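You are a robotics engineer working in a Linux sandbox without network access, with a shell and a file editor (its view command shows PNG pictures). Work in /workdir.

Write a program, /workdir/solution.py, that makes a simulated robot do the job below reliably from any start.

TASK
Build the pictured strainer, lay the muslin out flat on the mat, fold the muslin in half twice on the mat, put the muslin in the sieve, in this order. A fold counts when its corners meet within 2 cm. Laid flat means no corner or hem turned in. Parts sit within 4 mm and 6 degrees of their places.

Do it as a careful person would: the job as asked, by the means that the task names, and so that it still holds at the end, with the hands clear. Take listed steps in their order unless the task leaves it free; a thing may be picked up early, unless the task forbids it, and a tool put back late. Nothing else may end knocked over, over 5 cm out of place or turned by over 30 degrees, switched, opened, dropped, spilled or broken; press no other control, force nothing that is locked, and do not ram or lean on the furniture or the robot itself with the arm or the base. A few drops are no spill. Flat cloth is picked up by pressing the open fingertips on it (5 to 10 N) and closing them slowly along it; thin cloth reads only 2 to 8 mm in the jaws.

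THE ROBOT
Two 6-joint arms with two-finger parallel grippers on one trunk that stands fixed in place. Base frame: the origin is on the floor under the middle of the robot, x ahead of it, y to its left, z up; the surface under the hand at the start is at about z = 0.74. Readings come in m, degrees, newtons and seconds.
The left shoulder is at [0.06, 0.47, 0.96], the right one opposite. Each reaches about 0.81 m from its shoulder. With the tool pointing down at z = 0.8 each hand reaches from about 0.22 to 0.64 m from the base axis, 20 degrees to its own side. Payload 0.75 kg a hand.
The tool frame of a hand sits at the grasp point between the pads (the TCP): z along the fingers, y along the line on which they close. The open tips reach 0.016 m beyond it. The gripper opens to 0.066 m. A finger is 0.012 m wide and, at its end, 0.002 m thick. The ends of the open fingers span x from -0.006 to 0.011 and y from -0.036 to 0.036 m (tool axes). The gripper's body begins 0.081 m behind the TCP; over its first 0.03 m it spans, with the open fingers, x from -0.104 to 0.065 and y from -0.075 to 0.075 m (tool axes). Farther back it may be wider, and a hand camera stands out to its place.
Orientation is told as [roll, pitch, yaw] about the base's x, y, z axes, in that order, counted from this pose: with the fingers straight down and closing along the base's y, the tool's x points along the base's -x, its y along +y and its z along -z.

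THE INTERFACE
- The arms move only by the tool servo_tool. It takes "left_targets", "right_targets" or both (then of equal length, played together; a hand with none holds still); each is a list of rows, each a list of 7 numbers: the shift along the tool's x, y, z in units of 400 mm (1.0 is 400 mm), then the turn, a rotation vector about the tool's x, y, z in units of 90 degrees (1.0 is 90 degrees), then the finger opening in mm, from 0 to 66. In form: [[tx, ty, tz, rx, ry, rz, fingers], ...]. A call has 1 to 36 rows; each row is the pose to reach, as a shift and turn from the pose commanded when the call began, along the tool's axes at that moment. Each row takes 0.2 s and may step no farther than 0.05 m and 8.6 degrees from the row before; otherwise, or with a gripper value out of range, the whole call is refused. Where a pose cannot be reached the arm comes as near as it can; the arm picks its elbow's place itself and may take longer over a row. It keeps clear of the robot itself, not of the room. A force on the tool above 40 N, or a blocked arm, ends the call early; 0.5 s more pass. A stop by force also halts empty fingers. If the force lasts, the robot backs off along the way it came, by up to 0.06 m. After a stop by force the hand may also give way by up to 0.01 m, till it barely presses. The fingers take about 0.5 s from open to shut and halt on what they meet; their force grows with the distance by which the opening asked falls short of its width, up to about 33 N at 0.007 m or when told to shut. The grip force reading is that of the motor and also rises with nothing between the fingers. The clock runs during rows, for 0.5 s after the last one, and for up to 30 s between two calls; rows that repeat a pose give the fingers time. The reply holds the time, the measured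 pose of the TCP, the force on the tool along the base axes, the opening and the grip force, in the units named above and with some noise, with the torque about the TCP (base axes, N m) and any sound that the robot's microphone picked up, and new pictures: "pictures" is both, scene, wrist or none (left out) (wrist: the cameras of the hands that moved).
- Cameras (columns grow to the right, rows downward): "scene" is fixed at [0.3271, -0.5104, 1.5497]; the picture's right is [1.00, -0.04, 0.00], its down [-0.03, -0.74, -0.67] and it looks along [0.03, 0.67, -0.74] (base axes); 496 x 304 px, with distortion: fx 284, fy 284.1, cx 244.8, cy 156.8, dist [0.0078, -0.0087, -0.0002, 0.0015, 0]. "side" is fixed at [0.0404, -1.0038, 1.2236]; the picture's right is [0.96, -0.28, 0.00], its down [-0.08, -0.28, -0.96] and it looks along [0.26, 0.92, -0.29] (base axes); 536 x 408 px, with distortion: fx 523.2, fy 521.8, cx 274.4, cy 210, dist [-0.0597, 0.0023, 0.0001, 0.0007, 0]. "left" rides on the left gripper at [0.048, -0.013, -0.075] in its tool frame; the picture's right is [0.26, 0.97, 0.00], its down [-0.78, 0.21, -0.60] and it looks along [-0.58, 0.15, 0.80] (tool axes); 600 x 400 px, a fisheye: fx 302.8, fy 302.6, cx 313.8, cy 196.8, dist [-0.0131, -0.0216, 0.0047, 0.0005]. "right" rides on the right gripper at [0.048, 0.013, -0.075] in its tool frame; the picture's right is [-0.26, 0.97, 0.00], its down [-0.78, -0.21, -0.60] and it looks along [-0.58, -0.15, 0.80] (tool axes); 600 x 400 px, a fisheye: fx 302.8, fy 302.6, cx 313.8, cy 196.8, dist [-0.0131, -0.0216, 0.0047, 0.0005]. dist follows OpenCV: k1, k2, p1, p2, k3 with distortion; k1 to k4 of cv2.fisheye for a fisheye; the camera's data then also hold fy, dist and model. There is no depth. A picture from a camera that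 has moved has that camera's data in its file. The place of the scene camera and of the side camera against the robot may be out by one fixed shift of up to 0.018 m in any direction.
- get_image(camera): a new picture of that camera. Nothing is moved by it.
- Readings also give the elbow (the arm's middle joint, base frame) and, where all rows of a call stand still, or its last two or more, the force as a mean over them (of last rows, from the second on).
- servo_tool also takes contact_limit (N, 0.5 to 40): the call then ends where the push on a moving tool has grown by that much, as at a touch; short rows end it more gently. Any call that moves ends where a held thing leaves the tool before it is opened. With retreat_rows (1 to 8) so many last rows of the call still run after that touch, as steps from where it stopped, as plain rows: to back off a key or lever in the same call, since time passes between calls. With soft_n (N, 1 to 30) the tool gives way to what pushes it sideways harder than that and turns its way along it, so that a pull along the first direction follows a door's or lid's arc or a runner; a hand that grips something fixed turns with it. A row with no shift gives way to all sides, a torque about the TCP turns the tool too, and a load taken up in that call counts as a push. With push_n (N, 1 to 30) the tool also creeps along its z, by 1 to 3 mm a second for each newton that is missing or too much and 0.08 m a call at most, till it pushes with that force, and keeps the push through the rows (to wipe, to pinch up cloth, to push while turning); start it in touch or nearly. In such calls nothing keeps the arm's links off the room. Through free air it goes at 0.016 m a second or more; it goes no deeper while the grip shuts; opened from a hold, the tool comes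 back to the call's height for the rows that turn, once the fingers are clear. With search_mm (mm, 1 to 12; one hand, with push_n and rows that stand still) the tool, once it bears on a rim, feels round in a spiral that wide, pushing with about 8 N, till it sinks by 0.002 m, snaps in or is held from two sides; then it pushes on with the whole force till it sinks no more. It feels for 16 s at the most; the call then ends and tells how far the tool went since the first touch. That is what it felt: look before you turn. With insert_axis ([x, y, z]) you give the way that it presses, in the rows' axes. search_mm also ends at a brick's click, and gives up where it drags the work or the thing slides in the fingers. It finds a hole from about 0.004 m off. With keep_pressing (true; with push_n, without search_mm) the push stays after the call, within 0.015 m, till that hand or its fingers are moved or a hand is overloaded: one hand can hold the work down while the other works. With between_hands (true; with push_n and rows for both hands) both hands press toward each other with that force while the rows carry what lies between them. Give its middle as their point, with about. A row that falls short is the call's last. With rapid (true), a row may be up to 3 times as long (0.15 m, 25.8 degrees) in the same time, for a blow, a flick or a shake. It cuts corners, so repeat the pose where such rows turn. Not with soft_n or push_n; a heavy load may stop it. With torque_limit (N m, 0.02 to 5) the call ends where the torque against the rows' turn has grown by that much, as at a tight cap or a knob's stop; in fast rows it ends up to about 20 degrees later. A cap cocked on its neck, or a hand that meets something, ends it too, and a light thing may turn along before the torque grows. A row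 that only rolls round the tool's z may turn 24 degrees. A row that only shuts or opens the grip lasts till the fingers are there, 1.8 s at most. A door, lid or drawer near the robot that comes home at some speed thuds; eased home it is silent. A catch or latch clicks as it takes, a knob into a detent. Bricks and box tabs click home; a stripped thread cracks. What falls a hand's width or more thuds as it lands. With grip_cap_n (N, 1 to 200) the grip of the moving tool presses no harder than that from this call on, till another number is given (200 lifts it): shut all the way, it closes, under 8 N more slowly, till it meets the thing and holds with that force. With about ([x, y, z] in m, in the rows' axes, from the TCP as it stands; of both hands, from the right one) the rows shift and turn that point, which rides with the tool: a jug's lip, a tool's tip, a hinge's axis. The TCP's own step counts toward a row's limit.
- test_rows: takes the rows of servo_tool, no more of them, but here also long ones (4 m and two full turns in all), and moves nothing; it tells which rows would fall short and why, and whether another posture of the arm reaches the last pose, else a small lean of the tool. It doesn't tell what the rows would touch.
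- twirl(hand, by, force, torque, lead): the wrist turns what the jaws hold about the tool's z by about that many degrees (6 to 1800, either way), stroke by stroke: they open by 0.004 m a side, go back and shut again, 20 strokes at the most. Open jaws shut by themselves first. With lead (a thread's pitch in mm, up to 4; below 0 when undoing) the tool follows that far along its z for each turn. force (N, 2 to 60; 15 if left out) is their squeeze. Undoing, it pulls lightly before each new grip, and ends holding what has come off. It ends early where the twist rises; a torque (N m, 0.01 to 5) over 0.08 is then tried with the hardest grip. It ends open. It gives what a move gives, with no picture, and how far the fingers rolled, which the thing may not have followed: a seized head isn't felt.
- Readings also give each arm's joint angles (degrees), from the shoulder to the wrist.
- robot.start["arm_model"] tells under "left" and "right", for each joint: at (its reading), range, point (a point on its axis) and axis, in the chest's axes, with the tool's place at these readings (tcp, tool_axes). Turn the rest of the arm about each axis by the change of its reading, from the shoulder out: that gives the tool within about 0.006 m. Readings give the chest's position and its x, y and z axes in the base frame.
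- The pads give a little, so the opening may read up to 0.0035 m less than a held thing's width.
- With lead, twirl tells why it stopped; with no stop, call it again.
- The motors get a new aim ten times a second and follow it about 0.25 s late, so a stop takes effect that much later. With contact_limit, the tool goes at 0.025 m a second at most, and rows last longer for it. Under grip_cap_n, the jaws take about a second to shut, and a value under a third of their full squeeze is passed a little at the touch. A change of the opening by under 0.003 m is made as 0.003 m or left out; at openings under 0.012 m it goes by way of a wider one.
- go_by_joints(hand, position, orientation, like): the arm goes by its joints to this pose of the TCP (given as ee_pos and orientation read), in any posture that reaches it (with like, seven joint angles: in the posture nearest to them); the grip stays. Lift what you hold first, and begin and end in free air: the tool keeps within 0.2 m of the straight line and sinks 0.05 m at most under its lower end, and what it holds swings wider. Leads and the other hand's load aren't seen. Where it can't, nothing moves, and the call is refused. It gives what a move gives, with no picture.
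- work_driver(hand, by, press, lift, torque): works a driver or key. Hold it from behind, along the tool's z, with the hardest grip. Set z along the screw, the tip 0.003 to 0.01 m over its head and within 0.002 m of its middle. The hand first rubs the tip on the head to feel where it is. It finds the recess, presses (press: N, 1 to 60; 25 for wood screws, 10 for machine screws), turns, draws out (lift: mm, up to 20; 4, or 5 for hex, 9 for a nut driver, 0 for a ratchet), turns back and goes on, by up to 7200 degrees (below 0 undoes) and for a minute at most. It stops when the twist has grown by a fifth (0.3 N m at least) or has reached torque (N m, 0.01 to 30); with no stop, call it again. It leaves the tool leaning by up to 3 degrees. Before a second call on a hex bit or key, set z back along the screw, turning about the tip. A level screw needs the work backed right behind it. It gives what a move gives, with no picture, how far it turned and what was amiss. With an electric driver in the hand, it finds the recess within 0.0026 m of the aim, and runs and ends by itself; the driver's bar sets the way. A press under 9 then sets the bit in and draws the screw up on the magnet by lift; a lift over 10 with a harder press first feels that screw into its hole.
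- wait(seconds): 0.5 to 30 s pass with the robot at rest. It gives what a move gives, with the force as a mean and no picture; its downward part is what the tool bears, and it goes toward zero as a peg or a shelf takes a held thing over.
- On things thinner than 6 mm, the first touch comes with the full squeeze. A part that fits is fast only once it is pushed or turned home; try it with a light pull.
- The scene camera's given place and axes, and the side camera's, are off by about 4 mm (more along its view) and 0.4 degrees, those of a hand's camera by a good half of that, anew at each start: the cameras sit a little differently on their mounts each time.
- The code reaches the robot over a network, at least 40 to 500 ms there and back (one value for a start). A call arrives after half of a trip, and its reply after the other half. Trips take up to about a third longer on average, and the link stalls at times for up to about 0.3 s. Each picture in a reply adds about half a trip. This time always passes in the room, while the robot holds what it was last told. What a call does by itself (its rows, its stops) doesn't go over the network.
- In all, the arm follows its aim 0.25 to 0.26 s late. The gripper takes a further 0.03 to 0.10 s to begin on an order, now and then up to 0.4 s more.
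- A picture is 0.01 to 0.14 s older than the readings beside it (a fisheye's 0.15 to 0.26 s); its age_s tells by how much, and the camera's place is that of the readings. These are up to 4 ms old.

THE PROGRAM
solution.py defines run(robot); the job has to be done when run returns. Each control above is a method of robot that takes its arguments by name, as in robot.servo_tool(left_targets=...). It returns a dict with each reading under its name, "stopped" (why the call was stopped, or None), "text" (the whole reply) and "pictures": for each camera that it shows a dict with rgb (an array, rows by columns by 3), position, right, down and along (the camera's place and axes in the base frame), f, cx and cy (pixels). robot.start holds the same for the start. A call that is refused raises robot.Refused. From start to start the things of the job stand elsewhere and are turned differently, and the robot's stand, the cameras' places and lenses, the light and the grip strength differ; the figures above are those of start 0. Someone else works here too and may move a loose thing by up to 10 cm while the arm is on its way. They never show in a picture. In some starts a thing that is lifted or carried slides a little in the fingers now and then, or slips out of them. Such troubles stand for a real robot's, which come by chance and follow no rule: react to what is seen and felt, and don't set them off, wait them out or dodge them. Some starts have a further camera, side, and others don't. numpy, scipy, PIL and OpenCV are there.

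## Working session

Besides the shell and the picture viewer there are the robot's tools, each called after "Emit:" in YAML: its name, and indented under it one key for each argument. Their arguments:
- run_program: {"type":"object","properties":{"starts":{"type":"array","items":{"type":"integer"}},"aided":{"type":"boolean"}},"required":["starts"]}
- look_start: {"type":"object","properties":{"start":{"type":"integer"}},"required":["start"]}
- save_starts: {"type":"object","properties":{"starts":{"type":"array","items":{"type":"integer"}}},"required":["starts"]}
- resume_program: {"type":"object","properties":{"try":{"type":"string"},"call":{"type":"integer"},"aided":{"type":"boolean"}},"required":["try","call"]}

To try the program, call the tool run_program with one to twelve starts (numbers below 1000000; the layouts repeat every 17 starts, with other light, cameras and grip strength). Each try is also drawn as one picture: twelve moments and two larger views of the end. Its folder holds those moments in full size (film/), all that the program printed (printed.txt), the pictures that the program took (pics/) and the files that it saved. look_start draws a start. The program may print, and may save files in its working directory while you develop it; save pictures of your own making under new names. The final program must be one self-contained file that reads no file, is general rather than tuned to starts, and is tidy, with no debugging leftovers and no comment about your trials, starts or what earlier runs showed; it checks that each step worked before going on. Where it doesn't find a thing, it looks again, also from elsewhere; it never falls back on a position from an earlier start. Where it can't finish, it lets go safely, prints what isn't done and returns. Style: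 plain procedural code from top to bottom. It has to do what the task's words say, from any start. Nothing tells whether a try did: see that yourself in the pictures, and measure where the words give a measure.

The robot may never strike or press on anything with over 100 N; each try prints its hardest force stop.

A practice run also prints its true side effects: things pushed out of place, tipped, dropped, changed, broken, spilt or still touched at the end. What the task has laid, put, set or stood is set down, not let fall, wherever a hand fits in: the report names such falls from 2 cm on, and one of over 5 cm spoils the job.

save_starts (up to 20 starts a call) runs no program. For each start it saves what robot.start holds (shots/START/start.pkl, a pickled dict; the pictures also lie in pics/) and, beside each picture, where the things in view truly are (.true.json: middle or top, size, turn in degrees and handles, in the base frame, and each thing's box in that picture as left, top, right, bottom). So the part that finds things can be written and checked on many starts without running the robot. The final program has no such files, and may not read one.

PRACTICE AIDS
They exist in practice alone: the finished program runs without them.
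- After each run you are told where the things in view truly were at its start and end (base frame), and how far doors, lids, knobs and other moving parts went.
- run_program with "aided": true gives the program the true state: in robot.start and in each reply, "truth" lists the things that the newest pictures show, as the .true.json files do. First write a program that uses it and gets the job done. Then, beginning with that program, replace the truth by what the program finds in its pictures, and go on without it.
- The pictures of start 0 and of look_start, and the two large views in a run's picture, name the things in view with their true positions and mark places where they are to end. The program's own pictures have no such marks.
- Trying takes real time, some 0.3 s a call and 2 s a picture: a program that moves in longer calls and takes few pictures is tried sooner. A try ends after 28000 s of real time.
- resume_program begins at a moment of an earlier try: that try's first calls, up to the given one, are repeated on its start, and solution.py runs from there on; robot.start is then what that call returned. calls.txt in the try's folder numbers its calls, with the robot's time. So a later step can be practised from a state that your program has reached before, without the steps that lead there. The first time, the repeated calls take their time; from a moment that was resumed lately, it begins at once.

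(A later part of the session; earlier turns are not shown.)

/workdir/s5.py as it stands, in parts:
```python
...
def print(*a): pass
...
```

```bash
cd /workdir; for k in 34 36 39 40 42 43; do echo "== $k"; grep -E "SIDE|F0|F1 |lower|overhang|dragged|F2|FOLD|VAR2|SIEVE|FLAT|LATE|turn |carry|zone" runs/040_start$k/log.txt | grep -v "cloth " | grep -vE "F[12] +(seen|pinched|dragged.*xx)" | cut -c1-135 | sed 's/| lower.*//' ; done
```

```text
== 34
[ 99 286.3] FLAT
[ 99 286.3] SIDE 1
[ 99 286.3] F0 upper z [12.  4.] lower z [1. 1.] hems 0.241 0.238
[112 332.8] lower 0.2332 [(array([ 0.2834, -0.045 ,  0.744 ]), np.float64(4.5)), (array([0.4287, 0.1374, 0.744 ]), np.float64(4.1))]
[117 345.3] dragged right [-28.  23.  -0.] [ 0.2 -0.3  0. ]
[118 347.1] F1 dragged      4  -7 17 lz  2 |   13  -3  7 lz  3 
[122 359.3] dragged left [-28.  23.  -0.] [ 0.5  0.1 -0.1]
[123 361.1] F1 dragged     32 -12 11 lz  2 |   13   3  5 lz  3 
[124 364.4] overhang {'right': array([16.1,  8.5]), 'left': array([29.5, -3.9])}
[128 375.0] dragged right [18. -3. -0.] [-0.7 -1.9  0.1]
[129 376.8] F1 dragged     28 -17 11 lz  2 |   -2   4  7 lz  1 
[133 388.0] dragged left [ 26. -15.   0.] [-0.6 -0.5  0.1]
[134 389.8] F1 dragged     -1  -9 18 lz  2 |   -1   2  7 lz  2 
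[134 389.8] FOLD1 True
[135 394.4] FOLD1 True
[135 394.4] VAR2 0.045 (-0.008, 0.024, 0.024, 0.0033) 0.6 0.002
[135 394.4] turn left (-0.008, 0.024, 0.024, 0.0033) 0.0 0.6 [0.6 0.8 0. ]
[135 394.4] F2 before    L2   3  -6  2 | U2  -9  -0 18 | U1-243  10  7 | L1-241  11  2 | spread 243 planar 243
[142 414.2] F2 lifted    L2   3  -6  2 | U2 -11   8 17 | U1-166   7 79 | L1-175   5 77 | spread 191 planar 175
[143 414.2] zone 321 0
[144 419.5] F2 down      L2   3  -6  2 | U2  -6   8 13 | U1   5   7 12 | L1  -0   4 18 | spread 16 planar 11
[147 426.6] F2 released  L2   3  -6  1 | U2  -6  11  9 | U1   4  11  4 | L1  -2   9 12 | spread 15 planar 12
[151 436.1] F2 smoothed  L2   4  -5  1 | U2  -5  10 10 | U1   4  11  5 | L1 -12  12 10 | spread 19 planar 17
[155 446.2] F2 smoothed  L2   3  -6  1 | U2  -2  11  7 | U1   2  13  8 | L1 -17  17  7 | spread 25 planar 24
[156 448.2] overhang {'left': array([6.7, 8.1])}
[159 455.0] dragged left [10. 13.  0.] [0.2 1.  0.4]
[160 456.8] F2 dragged   L2   3  -6  1 | U2   5  10  6 | U1  16  10  4 | L1   2  15  8 | spread 19 planar 19
[161 458.8] overhang {'left': array([20.8,  7.8])}
[164 465.9] dragged left [ -7. -21.   0.] [0.3 1.6 0.2]
[165 467.7] F2 dragged   L2   4  -5  1 | U2  -4   8  9 | U1   1   6  9 | L1 -15   8  9 | spread 19 planar 17
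[165 467.7] FOLD2 True
[166 472.3] FOLD2 True
[166 472.3] carry (-0.008, 0.036, 0.036, 0.005) 0.0 [-6. -1.  8.]
[173 493.2] F2 lifted    L2 -42 -52 73 | U2  -5   5 83 | U1  -1   0 89 | L1 -14   9 93 | spread 26 planar 17
[174 493.2] zone 322 0
[176 500.3] F2 hanging   L2 236 -23198 | U2  -8   2207 | U1  -3   0214 | L1 -17   2217 | spread 25 planar 17
[177 506.1] F2 down      L2 267 104 14 | U2  -7   1 24 | U1  -2  -1 31 | L1 -16   0 34 | spread 25 planar 16
[179 510.5] SIEVE True
[179 510.5] F2 end       L2 270 120 12 | U2  -8   0 21 | U1   0   4 25 | L1 -17   3 25 | spread 21 planar 17
[180 513.1] F2 end       L2 270 120 12 | U2  -8   0 21 | U1   0   4 25 | L1 -17   3 25 | spread 21 planar 17
== 36
[165 458.6] FLAT
[165 458.6] SIDE 1
[165 458.6] F0 upper z [11.  1.] lower z [12.  8.] hems 0.23 0.236
[180 512.8] lower 0.2308 [(array([0.2709, 0.0018, 0.744 ]), np.float64(2.1)), (array([0.4236, 0.175 , 0.744 ]), np.float64(3.5))]
[186 527.4] dragged right [-28.  23.  -0.] [ 2.1 -1.1  0.2]
[187 529.2] F1 dragged    -21  20 11 lz  1 |    3 -24  1 lz  1 
[193 545.1] dragged left [-28.  23.  -0.] [0.4 0.5 0.5]
[194 546.9] F1 dragged     16  14 12 lz  1 |    7 -19  1 lz  1 
[195 550.2] overhang {'right': array([ 14.9, -14. ]), 'left': array([14.3, 17.1])}
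[201 563.4] dragged right [  2. -20.   0.] [-1.  -1.1  0.1]
[202 565.3] F1 dragged     19   9 11 lz  1 |   -8  -6  2 lz  1 
[208 580.4] dragged left [  0. -22.  -0.] [ 2.2  1.2 -0.5]
[209 582.2] F1 dragged     -3  -9 22 lz  1 |  -10  -8  2 lz  1 
[209 582.2] FOLD1 True
[210 587.1] FOLD1 False
[210 587.1] VAR2 0.045 (-0.008, 0.018, 0.018, 0.0033) 0.3 0.003
[210 587.1] turn left (-0.008, 0.018, 0.018, 0.0033) 0.0 0.3 [0.7 0.8 0. ]
[210 587.1] F2 before    L2  -2  -9  1 | U2  -9  -3 22 | U1-223  -2  2 | L1-232   8  1 | spread 232 planar 232
[219 610.8] F2 lifted    L2  -2  -9  1 | U2  -9  -2 22 | U1-170  -6 75 | L1-232   3  1 | spread 232 planar 232
[220 610.8] zone 321 320
[225 623.9] turn left (-0.0104, 0.0316, 0.031599999999999996, 0.0033) 0.0 0.3 [0.7 0.8 0. ]
[225 623.9] F2 before    L2  -2  -9  1 | U2  -9  -2 22 | U1-221  -3  3 | L1-231   4  1 | spread 231 planar 231
[233 645.1] F2 lifted    L2  -0  -9  1 | U2 -10  -2 22 | U1-162 -11 77 | L1-170  -1 72 | spread 184 planar 170
[234 645.1] zone 321 0
[235 650.0] F2 down      L2  -0  -9  0 | U2 -10  -2 24 | U1 -20  -9 27 | L1 -20   2 21 | spread 35 planar 22
[238 655.9] F2 released  L2  -0  -9  0 | U2  -1   4 19 | U1  -1 -11 19 | L1  -8   2 13 | spread 22 planar 15
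[243 667.0] F2 smoothed  L2  -0  -9  0 | U2  -2   4 20 | U1  -1 -14 15 | L1 -12   1 12 | spread 21 planar 19
[248 678.6] F2 smoothed  L2  -2  -9  1 | U2   2  11 12 | U1   7  -0 15 | L1 -14   7  8 | spread 23 planar 22
[249 680.7] overhang {'left': array([10.1, -7.4])}
[253 689.2] dragged left [-8.  2.  0.] [-0.4  1.2 -0.4]
[254 691.0] F2 dragged   L2  -2  -9  1 | U2   2  11 12 | U1   5   2 16 | L1 -18  14  8 | spread 27 planar 26
[254 691.0] FOLD2 True
[255 695.7] FOLD2 False
[255 695.7] carry (-0.008, 0.036, 0.036, 0.005) 0.0 [-7. -0.  3.]
[263 718.3] F2 lifted    L2 -42 -49 77 | U2  -7   7 95 | U1  -4   0101 | L1 -21   7 88 | spread 25 planar 22
[264 718.3] zone 318 0
[266 725.4] F2 hanging   L2 211 -26199 | U2  -8   2217 | U1  -2  -2223 | L1 -20  -6210 | spread 24 planar 21
[267 731.2] F2 down      L2 236 103 14 | U2  -8   2 32 | U1  -3  -1 38 | L1 -20  -0 28 | spread 24 planar 20
[269 735.9] SIEVE True
[269 735.9] F2 end       L2 240 115  1 | U2  -3  16 20 | U1   3  10 20 | L1 -19   3 17 | spread 25 planar 23
[270 738.4] F2 end       L2 240 115  1 | U2  -3  16 20 | U1   3  10 20 | L1 -19   3 17 | spread 25 planar 23
== 39
[ 56 158.8] FLAT
[ 56 158.8] SIDE 1
[ 56 158.8] F0 upper z [1. 1.] lower z [1. 6.] hems 0.235 0.24
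[ 72 214.1] lower 0.2309 [(array([ 0.2608, -0.0383,  0.744 ]), np.float64(0.7)), (array([0.4164, 0.1323, 0.744 ]), np.float64(3.3))]
[ 76 225.6] dragged right [-28.  23.  -0.] [ 1.1 -0.3  0.2]
[ 77 227.5] F1 dragged     -2   3 11 lz 10 |    4 -10  1 lz  1 
[ 81 240.0] dragged left [-28.  23.  -0.] [-0.4 -0.5 -0.3]
[ 82 241.8] F1 dragged     37  -5  1 lz  5 |    4 -10  1 lz  1 
[ 83 245.1] overhang {'right': array([13.7, -3.5]), 'left': array([31.6, 11.6])}
[ 87 255.7] dragged right [  8. -12.   0.] [-0.4 -0.9 -0. ]
[ 88 257.6] F1 dragged     34 -12  1 lz  7 |   -3   2  1 lz  1 
[ 92 269.5] dragged left [ 16. -30.  -0.] [-0.4 -0.1 -0.2]
[ 93 271.4] F1 dragged      8 -11  6 lz 15 |   -3   2  1 lz  1 
[ 93 271.4] FOLD1 True
[ 94 276.1] FOLD1 True
[ 94 276.1] VAR2 0.032 (-0.008, 0.024, 0.024, 0.0033) 0.3 0.003
[ 94 276.1] turn left (-0.008, 0.024, 0.024, 0.0033) 0.0 0.3 [0.7 0.7 0. ]
[ 94 276.1] F2 before    L2  12  -5 15 | U2 -11   8  6 | U1-241   2  1 | L1-240   5  1 | spread 242 planar 241
[101 296.3] F2 lifted    L2  14  -4 14 | U2 -11   9  5 | U1-188  -3 69 | L1-239   3  1 | spread 240 planar 239
[102 296.3] zone 319 300
[107 309.4] turn left (-0.0104, 0.0376, 0.0376, 0.0033) 0.0 0.3 [0.7 0.7 0. ]
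[107 309.4] F2 before    L2  14  -4 14 | U2 -11   9  5 | U1-237  -1  1 | L1-240   3  1 | spread 240 planar 240
[114 329.4] F2 lifted    L2  15  -5 13 | U2 -10  10  5 | U1-181  -8 53 | L1-175   0 48 | spread 185 planar 181
[115 329.4] zone 319 0
[116 334.0] F2 down      L2  16  -4 13 | U2 -10  10  6 | U1 -61  -9 12 | L1 -57  -0  6 | spread 62 planar 62
[119 340.0] F2 released  L2  16  -3 11 | U2  -8  10  5 | U1 -13  -4 16 | L1 -31  10 17 | spread 33 planar 32
[123 350.0] F2 smoothed  L2  18  -4  8 | U2 -10  11  3 | U1 -14  -3 14 | L1 -36  11 17 | spread 38 planar 37
[127 359.7] F2 smoothed  L2  18  -4  9 | U2 -11  14  3 | U1 -10   2 13 | L1 -36  16 14 | spread 40 planar 39
[128 361.8] overhang {'left': array([17.5,  7.5])}
[131 368.7] dragged left [ -2. -14.   0.] [ 0.5  1.1 -0.1]
[132 370.6] F2 dragged   L2  18  -4 10 | U2 -11  14  3 | U1 -16  -1 11 | L1 -41  10 14 | spread 42 planar 42
[132 370.6] FOLD2 True
[133 375.3] FOLD2 True
[133 375.3] carry (-0.008, 0.036, 0.036, 0.005) 0.0 [-7.  0. -1.]
[140 396.7] F2 lifted    L2 -33 -46 81 | U2 -12  12 75 | U1  -7   7 83 | L1 -42  15 66 | spread 48 planar 45
[141 396.7] zone 324 0
[143 403.7] F2 hanging   L2 176  63207 | U2  -1  18201 | U1  -2  11210 | L1 -37  36 18 | spread 197 planar 51
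[144 409.6] F2 down      L2 305  66 20 | U2  -2  18 14 | U1  -2  11 23 | L1-139  46 -3 | spread 149 planar 147
[146 414.3] SIEVE True
[146 414.3] F2 end       L2 319  71 18 | U2  -4  16 14 | U1 -13   4 24 | L1-154  41 -3 | spread 161 planar 159
[147 417.8] F2 end       L2 319  71 18 | U2  -4  16 14 | U1 -13   4 24 | L1-154  41 -3 | spread 161 planar 159
== 40
[ 95 258.9] FLAT
[ 95 258.9] SIDE -1
[ 95 258.9] F0 upper z [5. 1.] lower z [2. 1.] hems 0.238 0.243
[112 308.9] lower 0.2381 [(array([0.5418, 0.0867, 0.744 ]), np.float64(5.2)), (array([ 0.3776, -0.0858,  0.744 ]), np.float64(1.8))]
[116 319.3] dragged left [ 28. -23.   0.] [-0.8 -0.6  0.6]
[117 321.1] F1 dragged     37 -24  3 lz  1 |  -25   5  1 lz  7 
[121 333.3] dragged right [ 28. -23.   0.] [ 0.2 -0.9 -0.3]
[122 335.1] F1 dragged     38 -17  3 lz  1 |   13  -0  1 lz  2 
[123 338.2] overhang {'left': array([30. , -9.9]), 'right': array([22.7,  5. ])}
[127 348.6] dragged left [-16.  27.   0.] [-1.8  1.  -0.5]
[128 350.3] F1 dragged      5   3  6 lz  1 |   10 -11  1 lz  3 
[132 361.9] dragged right [-14.  19.   0.] [-0.9  0.   0.2]
[133 363.6] F1 dragged      6   2  7 lz  1 |   -9 -11  2 lz  6 
[133 363.6] FOLD1 True
[134 368.0] FOLD1 True
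[134 368.0] VAR2 0.045 (-0.008, 0.018, 0.018, 0.0033) 0.6 0.002
[134 368.0] turn left (-0.008, 0.018, 0.018, 0.0033) 0.0 0.6 [0.7 0.7 0. ]
[134 368.0] F2 before    L2   6 -15  1 | U2   3   6  7 | U1-235   6  2 | L1-245  15  6 | spread 248 planar 248
[146 396.4] F2 lifted    L2   6 -15  1 | U2  -2   7  8 | U1-202   4 71 | L1-206   7 76 | spread 219 planar 206
[147 396.4] zone 321 37
[148 401.8] F2 down      L2   6 -15  1 | U2  -2   7  4 | U1 -19   2 21 | L1 -24  -5 30 | spread 38 planar 25
[151 408.9] F2 released  L2   6 -15  1 | U2  -0   7  3 | U1  12   7 12 | L1  14  12 11 | spread 21 planar 18
[155 418.4] F2 smoothed  L2   6 -15  1 | U2  -0   7  3 | U1  11   6 12 | L1  10  14  4 | spread 18 planar 17
[159 428.4] F2 smoothed  L2   6 -15  1 | U2  -0   7  3 | U1   8   7 11 | L1   7  16  5 | spread 18 planar 17
[160 430.2] overhang {'left': array([20.5,  8.2])}
[163 437.1] dragged left [-16.  -5.   0.] [-0.7  1.3 -0.3]
[164 438.8] F2 dragged   L2   6 -15  1 | U2  -0   7  1 | U1   2   5 12 | L1  -5  13  5 | spread 14 planar 13
[164 438.8] FOLD2 True
[165 443.4] FOLD2 True
[165 443.4] carry (-0.008, 0.036, 0.036, 0.005) 0.0 [-15.   6. -86.]
[172 461.7] F2 lifted    L2   6 -15  1 | U2  -1   5  6 | U1 -46 -36 81 | L1 -48 -23 92 | spread 106 planar 61
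[173 461.7] zone 319 54
[175 468.3] F2 hanging   L2  65-256 -3 | U2  -2   2  0 | U1 102 -19205 | L1  89 -11213 | spread 234 planar 107
[176 474.1] F2 down      L2  70-259 -1 | U2  -6   4  5 | U1 131 107 20 | L1 117 117 31 | spread 172 planar 171
[178 478.4] SIEVE True
[178 478.4] F2 end       L2  69-259 -1 | U2  -5   3  5 | U1 133 128  5 | L1 118 134  7 | spread 187 planar 187
[179 484.0] F2 end       L2  69-259 -1 | U2  -5   3  5 | U1 133 128  5 | L1 118 134  7 | spread 187 planar 187
== 42
[109 347.7] FLAT
[109 347.7] SIDE -1
[109 347.7] F0 upper z [ 2. 12.] lower z [1. 1.] hems 0.236 0.234
[122 398.1] lower 0.2319 [(array([0.4981, 0.0991, 0.744 ]), np.float64(2.1)), (array([ 0.3521, -0.081 ,  0.744 ]), np.float64(1.6))]
[126 410.9] dragged left [ 28. -23.   0.] [ 0.4 -1.  -0.9]
[127 413.0] F1 dragged     35  -9  1 lz  8 |  -16   9 17 lz  7 
[131 426.2] dragged right [ 28. -23.   0.] [-0.6  1.9 -0.1]
[132 428.3] F1 dragged     36  -6  1 lz  7 |   18   2 12 lz  3 
[133 431.8] overhang {'left': array([28.8, -0.4]), 'right': array([18. ,  8.5])}
[137 444.0] dragged left [-22.  18.   0.] [-2.1  1.4 -2.8]
[138 446.1] F1 dragged     10  -2  4 lz  6 |    8  -3 14 lz  8 
[142 458.5] dragged right [-9. 18.  0.] [ 0.5 -0.2 -0.1]
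[143 460.5] F1 dragged     10  -2  4 lz  6 |   -1  -3 13 lz  9 
[143 460.5] FOLD1 True
[144 465.2] FOLD1 True
[144 465.2] VAR2 0.045 (-0.008, 0.024, 0.024, 0.0033) 0.3 0.003
[144 465.2] turn left (-0.008, 0.024, 0.024, 0.0033) 0.0 0.3 [0.6 0.8 0. ]
[144 465.2] F2 before    L2   8  -6  6 | U2  -2  10  4 | U1-234   5 13 | L1-237   6  9 | spread 237 planar 237
[151 487.2] F2 lifted    L2   8  -6  6 | U2  -1  10  4 | U1-162  -1 72 | L1-174   5 65 | spread 184 planar 174
[152 487.2] zone 320 35
[153 493.0] F2 down      L2   8  -6  6 | U2  -1  10  5 | U1  -3  -1 17 | L1 -18   5 19 | spread 23 planar 18
[156 499.7] F2 released  L2   9  -5  5 | U2  -2   9  4 | U1   1   4  5 | L1 -17   8 10 | spread 19 planar 18
[160 510.4] F2 smoothed  L2   9  -6  6 | U2  -2  10  4 | U1  -5   7  4 | L1 -26   9 11 | spread 28 planar 28
[164 521.1] F2 smoothed  L2   9  -5  4 | U2  -2  10  2 | U1  -6   5  3 | L1 -25   9  9 | spread 27 planar 27
[165 523.3] overhang {'left': array([9.4, 4.3])}
[168 530.7] dragged left [-5.  0.  0.] [ 0.3  1.  -0.3]
[169 532.7] F2 dragged   L2   9  -5  5 | U2  -2  10  2 | U1  -8   5  3 | L1 -23   6  9 | spread 24 planar 24
[169 532.7] FOLD2 True
[170 537.7] FOLD2 True
[170 537.7] carry (-0.008, 0.036, 0.036, 0.005) 0.0 [ -6.   6. -83.]
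[177 558.1] F2 lifted    L2 -37 -50 76 | U2  -5   4 83 | U1  -5   3 85 | L1 -10   7 85 | spread 15 planar 12
[178 558.1] zone 321 0
[180 565.4] F2 hanging   L2 165-163203 | U2  -3   5210 | U1  -4   5212 | L1  -6  11212 | spread 16 planar 13
[181 571.5] F2 down      L2 288-116 23 | U2  -3   5 29 | U1  -3   4 32 | L1  -5  11 31 | spread 14 planar 12
[183 576.6] SIEVE True
[183 576.6] F2 end       L2 312-100  6 | U2   1   0  7 | U1  -6  -1  7 | L1 -12   3 13 | spread 15 planar 13
[184 580.9] F2 end       L2 312-100  6 | U2   1   0  7 | U1  -6  -1  7 | L1 -12   3 13 | spread 15 planar 13
== 43
[111 319.8] FLAT
[111 319.8] SIDE 1
[111 319.8] F0 upper z [9. 9.] lower z [2. 3.] hems 0.24 0.241
[124 371.8] lower 0.232 [(array([0.2904, 0.0075, 0.744 ]), np.float64(5.8)), (array([0.429 , 0.1935, 0.744 ]), np.float64(2.1))]
[128 382.5] dragged right [-28.  23.  -0.] [0.3 0.1 1.1]
[129 384.3] F1 dragged    -18   8 13 lz  9 |    2  -7 12 lz  1 
[133 396.6] dragged left [-28.  23.  -0.] [-0.6  0.4  0.3]
[134 398.4] F1 dragged     15   2  8 lz  2 |    2  -4 12 lz  1 
[135 401.7] overhang {'right': array([ 0.9, -0.2]), 'left': array([15.4, 11.5])}
[139 411.8] dragged right [-12.  10.  -0.] [-2.7 -0.9 -2.7]
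[140 413.6] F1 dragged     14   3  8 lz  2 |   22  -6 10 lz  1 
[144 425.3] dragged left [  5. -18.  -0.] [-1.  -0.4  0.2]
[145 427.1] F1 dragged     -0   3 12 lz  3 |   21  -9 10 lz  1 
[147 433.6] overhang {'right': array([18.4, -8.7])}
[150 440.5] dragged right [  9. -17.   0.] [-0.5 -0.1  0. ]
[151 442.4] F1 dragged      4  -1 11 lz  6 |    1  -0 13 lz  1 
[151 442.4] FOLD1 True
[152 446.6] FOLD1 True
[152 446.6] VAR2 0.032 (-0.008, 0.024, 0.024, 0.0033) 0.6 0.002
[152 446.6] turn left (-0.008, 0.024, 0.024, 0.0033) 0.0 0.1 [0.6 0.8 0. ]
[152 446.6] F2 before    L2   6   1  6 | U2  -1   4 11 | U1-242  -1 13 | L1-243  -2  1 | spread 243 planar 243
[159 466.3] F2 lifted    L2   5   1  6 | U2  -3   7 12 | U1-173  -3 80 | L1-180  -9 67 | spread 190 planar 180
[160 466.3] zone 320 0
[161 471.7] F2 down      L2   6   2  5 | U2  -5   5 14 | U1  -7  -4 25 | L1 -14  -9  9 | spread 22 planar 17
[164 477.2] F2 released  L2   6   2  2 | U2  -1   5  8 | U1   8  -3  3 | L1  -7  -8 11 | spread 18 planar 16
[168 486.8] F2 smoothed  L2   6   2  1 | U2  -1   6  6 | U1   8  -3  1 | L1  -5  -1  9 | spread 16 planar 13
[172 496.4] F2 smoothed  L2   6   2  1 | U2  -3   7  6 | U1   6  -2  1 | L1 -11   2  8 | spread 19 planar 18
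[173 498.5] overhang {'left': array([14. ,  4.2])}
[176 505.4] dragged left [-1. -9.  0.] [-0.7  0.5  0.2]
[177 507.2] F2 dragged   L2   6   2  2 | U2  -3   7  6 | U1   6  -2  3 | L1 -16  -1  7 | spread 22 planar 22
[177 507.2] FOLD2 True
[178 511.8] FOLD2 True
[178 511.8] carry (-0.008, 0.036, 0.036, 0.005) -17.0 [-4. 16. -9.]
[185 533.0] F2 lifted    L2 -45 -37 75 | U2  -9  17 77 | U1  -1   3 81 | L1  -9  13 80 | spread 19 planar 19
[186 533.0] zone 318 0
[188 539.7] F2 hanging   L2 181 -65199 | U2 -17   9200 | U1  -3   2205 | L1 -13   6203 | spread 19 planar 19
[189 545.6] F2 down      L2 205  62 12 | U2 -15   9 15 | U1  -2   1 19 | L1 -13   6 17 | spread 18 planar 17
[191 554.6] SIEVE True
[191 554.6] F2 end       L2 216  71  2 | U2 -21   9  5 | U1  -4   3 14 | L1 -24   1 10 | spread 25 planar 24
[192 557.0] F2 end       L2 216  71  2 | U2 -21   9  5 | U1  -4   3 14 | L1 -24   1 10 | spread 25 planar 24
```

```bash
cd /workdir && for k in 46 48 50 37; do echo "== $k"; grep -E "SIDE|F0|F1 |lower|overhang|dragged|F2|FOLD|VAR2|SIEVE|FLAT|LATE|turn |carry|zone" runs/040_start$k/log.txt | grep -v "cloth " | grep -vE "F[12] +(seen|pinched|dragged.*xx)" | cut -c1-135 | sed 's/| lower.*//' ; done; python3 s8.py 040 | cut -c1-260
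```

```text
== 46
[164 487.7] FLAT
[164 487.7] SIDE 1
[164 487.7] F0 upper z [4. 8.] lower z [1. 1.] hems 0.243 0.233
[177 535.2] lower 0.2309 [(array([0.3088, 0.0042, 0.744 ]), np.float64(1.7)), (array([0.4531, 0.1843, 0.744 ]), np.float64(2.9))]
[181 546.0] dragged right [-28.  23.  -0.] [ 1.6 -1.   0.1]
[182 547.8] F1 dragged    -12  14 11 lz 10 |   11  -8 14 lz  7 
[186 560.5] dragged left [-28.  23.  -0.] [-0.   0.   0.1]
[187 562.3] F1 dragged     17   0  5 lz  4 |   11  -2 11 lz  7 
[188 565.6] overhang {'right': array([57.9,  7.7]), 'left': array([21.3, 12.8])}
[192 576.5] dragged right [ 52. -29.  -0.] [-4.   1.7  0.5]
[192 576.5] dragged left [  9. -22.  -0.] [ 2.1  3.  -0.3]
[193 578.5] F1 dragged     -2  -4  8 lz  8 |    8   6 14 lz 12 
[193 578.5] FOLD1 True
[194 583.7] FOLD1 False
[194 583.7] VAR2 0.045 (-0.008, 0.024, 0.024, 0.0033) 0.6 0.002
[194 583.7] turn left (-0.008, 0.024, 0.024, 0.0033) 0.0 0.6 [0.6 0.8 0. ]
[194 583.7] F2 before    L2   6   3  8 | U2  -4  -2  8 | U1-228 -37 14 | L1-222 -45 12 | spread 231 planar 231
[201 603.5] F2 lifted    L2   6   3  8 | U2  -4  -2  8 | U1-169 -33 69 | L1-167 -44 70 | spread 184 planar 173
[202 603.5] zone 321 0
[203 608.6] F2 down      L2   6   3  8 | U2  -2  -2  9 | U1 -21 -33 19 | L1 -20 -44 20 | spread 50 planar 48
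[206 616.0] F2 released  L2   6   3  8 | U2  -2  -1  8 | U1  -3 -36  7 | L1  -9 -45 10 | spread 45 planar 45
[210 625.7] F2 smoothed  L2   6   3  8 | U2  -1  -1  8 | U1   1 -39  7 | L1 -11 -38 11 | spread 40 planar 39
[214 635.7] F2 smoothed  L2   6   3  8 | U2  -6   3 10 | U1  -3 -35  7 | L1 -13 -32  9 | spread 38 planar 37
[215 637.7] overhang {'left': array([-5.3, 58.6])}
[218 645.0] dragged left [10. 12.  0.] [ 0.4 -0.3  0.4]
[219 646.9] F2 dragged   L2   6   3  7 | U2  -5   3 10 | U1   1 -35  7 | L1   0 -36  8 | spread 39 planar 39
[220 648.9] overhang {'left': array([58.9, 59.6])}
[225 662.4] dragged left [ 10. -83.   0.] [2.1 5.6 0.2]
[226 664.2] F2 dragged   L2 -45 -54  7 | U2  -5   4  9 | U1  -2 -35  8 | L1  -2 -35  9 | spread 39 planar 39
[226 664.2] FOLD2 True
== 48
[169 507.6] LATE
[169 507.6] SIDE 1
[169 507.6] F0 upper z [3. 2.] lower z [6. 1.] hems 0.207 0.232
[181 555.4] FOLD1 False
[182 557.6] FOLD1 False
[183 559.7] LATE
== 50
[180 512.2] LATE
[180 512.2] SIDE 1
[180 512.2] F0 upper z [11.  8.] lower z [ 1. 10.] hems 0.239 0.192
[193 562.6] lower 0.2242 [(array([0.3119, 0.0102, 0.744 ]), np.float64(3.2)), (array([0.4623, 0.1765, 0.744 ]), np.float64(3.7))]
[197 573.3] dragged right [-28.  23.  -0.] [-0.3 -0.7 -0.7]
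[198 575.1] F1 dragged     13  -7 13 lz  1 |   20  20 10 lz  0 
[202 587.3] dragged left [-28.  23.  -0.] [-0.4 -0.4  0.4]
[203 589.1] F1 dragged     50 -18  9 lz  1 |   21  25  4 lz  0 
[204 592.7] overhang {'right': array([20.2, 19.7]), 'left': array([ 43.8, -11.7])}
[208 602.7] dragged right [27.  1. -0.] [ 0.6 -0.3 -0.1]
[209 604.5] F1 dragged     48 -19 10 lz  1 |   -6  20 10 lz  0 
[213 616.8] dragged left [ 40. -21.   0.] [0.3 0.5 0.3]
[214 618.7] F1 dragged      3  -4 13 lz  1 |    4  14 15 lz  1 
[214 618.7] FOLD1 True
[215 623.3] FOLD1 True
[215 623.3] VAR2 0.045 (-0.008, 0.024, 0.024, 0.0033) 0.0 0.0
[215 623.3] turn left (-0.008, 0.024, 0.024, 0.0033) 0.0 0.0 [0.7 0.7 0. ]
[215 623.3] F2 before    L2   7 -10  1 | U2  -4   3 13 | U1-241  14 15 | L1-227  11  1 | spread 242 planar 241
[222 643.2] F2 lifted    L2   7 -10  2 | U2  -4   3 13 | U1-163   7 75 | L1-194  -3 54 | spread 201 planar 194
[223 643.2] zone 319 0
[224 648.6] F2 down      L2   7 -10  1 | U2   1   5  6 | U1   6   4  9 | L1 -13  -0 16 | spread 21 planar 20
[227 654.0] F2 released  L2   7 -10  1 | U2   0   6  5 | U1   7   6  5 | L1 -13   6 16 | spread 23 planar 20
[231 663.9] F2 smoothed  L2   7 -10  2 | U2   1   5  7 | U1   2   6  8 | L1 -22   8 17 | spread 28 planar 25
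[235 673.7] F2 smoothed  L2   7 -10  1 | U2  -0   6  5 | U1  -2   9  6 | L1 -22  10 17 | spread 29 planar 24
[236 675.7] overhang {'left': array([8.5, 0.1])}
[236 675.7] FOLD2 True
[237 680.7] FOLD2 True
[237 680.7] carry (-0.008, 0.036, 0.036, 0.005) 0.0 [-6. -1.  5.]
[246 702.4] F2 lifted    L2   7 -10  3 | U2 -42 -41 77 | U1 -45 -40 77 | L1 -59 -27 81 | spread 102 planar 65
[247 702.4] zone 321 118
[251 715.0] SIEVE False
[251 715.0] F2 end       L2   7 -10  1 | U2  -3  -1 13 | U1  -3   5 23 | L1 -31  10 22 | spread 38 planar 32
[252 720.9] carry (-0.008, 0.05, 0.05, 0.006) 0.0 [-2.  0. -0.]
[259 741.2] F2 lifted    L2 -39 -54 76 | U2  -3   3 76 | U1  -1   4100 | L1 -28  13 91 | spread 34 planar 30
[260 741.2] zone 312 0
[262 747.6] F2 hanging   L2 118  61199 | U2  -0   5199 | U1   2   6224 | L1 -13  29213 | spread 35 planar 32
[263 753.4] F2 down      L2 247  58 15 | U2   0   4 16 | U1   2   4 40 | L1 -11  29 31 | spread 35 planar 31
[265 757.9] SIEVE True
[265 757.9] F2 end       L2 269  60  2 | U2  -2  -1  3 | U1  12   4 17 | L1  -7  29 20 | spread 35 planar 31
[266 761.4] F2 end       L2 269  60  2 | U2  -2  -1  3 | U1  12   4 17 | L1  -7  29 20 | spread 35 planar 31
== 37
34 D:21 | D:37 | S-0:48 | H+3:43 | S+:45 | H+3:90/86 g19 e31 z12 | H-r7:105/100 g4 e2 z12 | FLAT | D:50 | m1:26
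35 D:21 | D:42 | S+r3:38 | H-r7:55 | S+r0:67 | H-7:102/97 g10 e20 z14 | m2:100/96 g11 e11 z11 | H-r:96/92 g15 e20 z14 | H+:94/89 g30 e43 z15 | H-7:97/93 g15 e21 z12 | m3:96/92 g18 e13 z12 | H-r:75
36 D:21 | D:32 | S+3:59 | H-r:57 | H-r7:91/86 g27 e45 z11 | H+r:91/86 g30 e46 z16 | H-r7:103/97 g12 e15 z10 | m2:104/98 g10 e12 z9 | H+3:102/97 g11 e12 z10 | m2:102/97 g15 e14 z8 | H-r7:103/97 g12 e17 z15 | m2:103/98 g7 e12 z12 | FLAT | D:49 | D:48 | m1:26
37 D:21 | D:34 | H-7:44 | H+0:53 | H-7:51
39 D:21 | D:27 | S+0:51 | H-7:104/99 g7 e8 z6 | FLAT | D:47 | D:47 | m1:26
40 D:21 | D:34 | S-:35 | S+0:67 | H-7:94/90 g16 e12 z4 | H+3:105/99 g4 e9 z5 | FLAT | D:50 | m1:27
42 D:21 | D:32 | S-0:54 | H+:49 | S+r0:84 | H-r7:103/97 g9 e13 z7 | m2:102/97 g7 e15 z7 | H+0:102/95 g7 e7 z12 | FLAT | D:49 | m1:24
43 D:22 | D:29 | H+0:56 | H-r7:97/90 g26 e41 z6 | H-r7:102/96 g25 e28 z8 | H-r:102/96 g25 e30 z14 | m2:102/96 g19 e17 z10 | H-7:104/98 g13 e10 z9 | m1:104/99 g3 e3 z9 | FLAT | D:51 | m1:27
46 D:21 | D:33 | H-3:48 | S+0:43 | H-3:97/92 g26 e22 z18 | H+7:103/96 g15 e21 z14 | m3:102/95 g9 e16 z10 | H-r:103/98 g9 e10 z9 | m3:102/95 g13 e17 z8 | H-r:103/97 g10 e14 z10 | m3:102/95 g15 e15 z9 | H-3:105/99 g3 e3 z8 | FLAT | D:45
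47 D:21 | D:47 | H+3:105/100 g3 e9 z4 | FLAT | D:51 | D:49 | D:47 | m1:27 | D:27 | S-r:26 | D:18 | D:25 | S-0:26
48 D:21 | D:30 | S-0:39 | S+:65 | H+3:89 | H-:91/85 g21 e70 z8 | H+5:91/85 g23 e37 z21 | H-r:98/91 g16 e30 z28 | m3:97/91 g17 e24 z26 | H+5:102/96 g12 e26 z2 | m1:101/95 g15 e20 z2 | H-r5:100/94 g16 e46 z6 | D:54 | D:54
50 D:21 | D:33 | S+:34 | S-7:38 | H-r7:45 | S+:44 | S+0:43 | S+0:27 | H+0:51 | H-7:93/88 g25 e55 z26 | H-r7:100/95 g34 e63 z10 | H-7:100/95 g35 e63 z11 | D:49 | m1:26 | D:27
```

```bash
cd /workdir && python3 - <<'EOF'
import cv2,numpy as np
rows=[cv2.imread(f'runs/040_start{k}/corners.png') for k in (34,36,39,40,42,43,46,50)]
W=max(r.shape[1] for r in rows)
M=np.vstack([np.pad(r,((0,2),(0,W-r.shape[1]),(0,0))) for r in rows]);print(M.shape)
cv2.imwrite('v/m.png',M)
EOF
ls runs/040_start42/pics | tail -30 | tr '\n' ' '
```

```text
(1456, 1080, 3)
143_right.json 143_right.png 157_left.json 157_left.png 157_right.json 157_right.png 159_left.json 159_left.png 159_right.json 159_right.png 171_left.json 171_left.png 171_right.json 171_right.png 184_left.json 184_left.png 184_right.json 184_right.png 193_left.json 193_left.png 207_left.json 207_left.png 212_left.json 212_left.png 212_right.json 212_right.png 221_left.json 221_left.png 228_left.json 228_left.png 
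```

View /workdir/v/m.png

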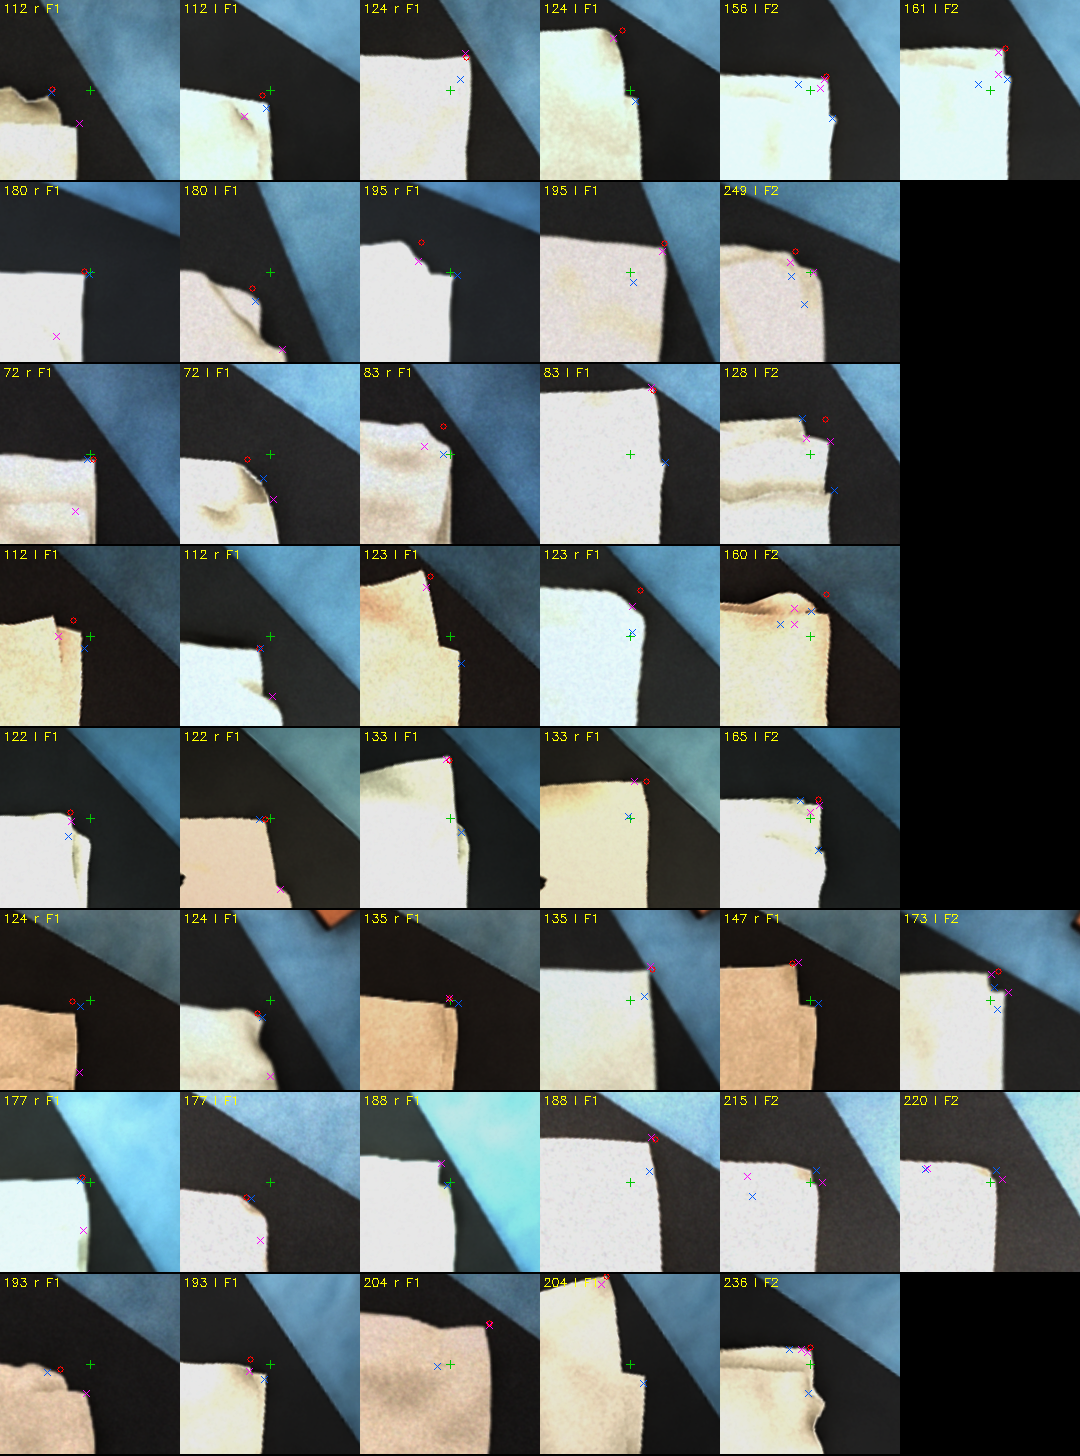

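```bash
cd /workdir && cat m1.py s8.py | head -60; for k in 35 36 43 46 48; do ls runs/040_start$k/map_* | sed 's/.*map_//;s/.png//' | tr '\n' ' '; echo; done
```

```text
"""montage of overhead views at each look, true corners marked: m1.py RUN START:first:count ..."""
import sys
from rp import *
import re,ast
run=sys.argv[1];ims=[]
for spec in sys.argv[2:]:
    k,a,n=map(int,spec.split(':'));d=f'runs/{run}_start{k}';s,L=load(d);cks=sorted(glob.glob(d+'/ck_*.pkl'))
    for f in cks[a:a+n]:
        c=int(f[-7:-4]);w=pickle.load(open(f,'rb'));V=[]
        j=max(i for i in range(c) if any(h in L[i][2].get('pictures',{}) for h in HANDS));r=L[j][2];take_readings(w,r)
        for h in HANDS:
            if h in r['pictures']: V.append(make_view(w,h,r['pictures'][h]))
        v=V[-1];v['camera']=camera_pose(w,v);t=[t for t in r['truth'] if t['name']=='muslin'][0];m=np.array(t['centre']);N=290;S=.37
        g=np.stack(np.meshgrid(np.linspace(S/2,-S/2,N),np.linspace(S/2,-S/2,N),indexing='ij'),-1);P=np.concatenate([g+m[:2],np.full((N,N,1),.746)],-1)
        uv=pixels(v,P.reshape(-1,3)).reshape(N,N,2).astype(np.float32);im=cv2.remap(v['rgb'],uv[...,0],uv[...,1],cv2.INTER_CUBIC).astype(float)
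        hi=np.percentile(im[...,0],97);im=np.ascontiguousarray((255*np.clip((im/hi),0,1.03)**3/1.1).astype(np.uint8))
        for i,p in enumerate(t['own_corners']):
            u=((m[:2]+S/2-p[:2])/S*N).astype(int)[::-1];cv2.drawMarker(im,tuple(map(int,u)),(255,0,255),cv2.MARKER_TILTED_CROSS,6);cv2.putText(im,'%d:%d'%(i,p[2]*1e3-744),(int(u[0])+4,int(u[1])-3),0,.38,(255,60,0),1)
        ims.append(label(im,f'{k} c{c}'))
save('v/m.png',grid(ims,6))
"""flatten history: per look, action before it, measured share/gaps, true openness and corner errors"""
import sys,re,glob,ast,numpy as np
def cerr(c):
    c=np.array(c);best=None
    for o in (c,c[::-1]):
        z=(o[:,:2]-o[:,:2].mean(0))@[1,1j];
        for drop in range(4):
            k=[i for i in range(4) if i!=drop];id_=.24/2**.5*1j**np.arange(4);a=z[k]-z[k].mean();b=id_[k]-id_[k].mean();r=(a*b.conj()).sum();r/=abs(r)
            e=np.abs(z-((id_-id_[k].mean())*r+z[k].mean()))
            if best is None or e.sum()<best.sum(): best=e if o is c else e[::-1]
    return best
for d in sorted(glob.glob(f'runs/{sys.argv[1]}_start*'),key=lambda d:int(d.split('start')[1])):
    k=d.split('start')[1]
    if len(sys.argv)>2 and k not in sys.argv[2:]: continue
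    L=open(d+'/log.txt').read().split('\n');act='';out=[]
    for i,l in enumerate(L):
        t=l.split('] ',1)[-1]
        if t.startswith('plan '): act=('H' if 'True' in t else 'S')+('+' if float(t.split()[3])>0 else '-')+('r' if abs(float(t.split()[4]))>.8 else '')
        elif t.startswith('strokes'): act='m%d'%t.count("('")
        elif t.startswith('VAR1'): break
        elif t.startswith('drag '): act+=str(int(float(t.split()[1])*100))
        elif t.startswith('fold plan') or t.startswith('end turn') or t.startswith('TRIAL'): act='x'
        elif t.startswith('FLAT'): out.append('FLAT')
        elif t.startswith('seen '):
            if act=='x': act='';continue
            sh=float(t.split()[1]);g=[int(float(x)) for x in re.search(r'gaps \[(.*?)\]',t).group(1).split()]
            m=re.search(r'(\[\[.*\]\]) (\S+)',L[i+1]);c=ast.literal_eval(m.group(1))
            out.append('%s:%d'%(act or 'D',sh*100)+('/%d g%d e%d z%d'%(float(m.group(2))*100,max(g),cerr(c).max()*1e3,np.array(c)[:,2].max()*1e3-744) if sh>.9 else ''));act=''
    print(k,' | '.join(out))
011 022 040 055 077 102 118 133 161 
009 022 038 056 077 094 115 135 165 210 225 255 
011 022 040 053 071 091 111 152 178 
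011 022 037 056 069 098 123 148 164 194 
011 022 036 052 070 085 107 132 151 169 
```

```bash
cd /workdir && python3 m1.py 040 35:5:6 36:4:6 43:3:6 46:4:6 48:5:6
```

```text
(no output)
```

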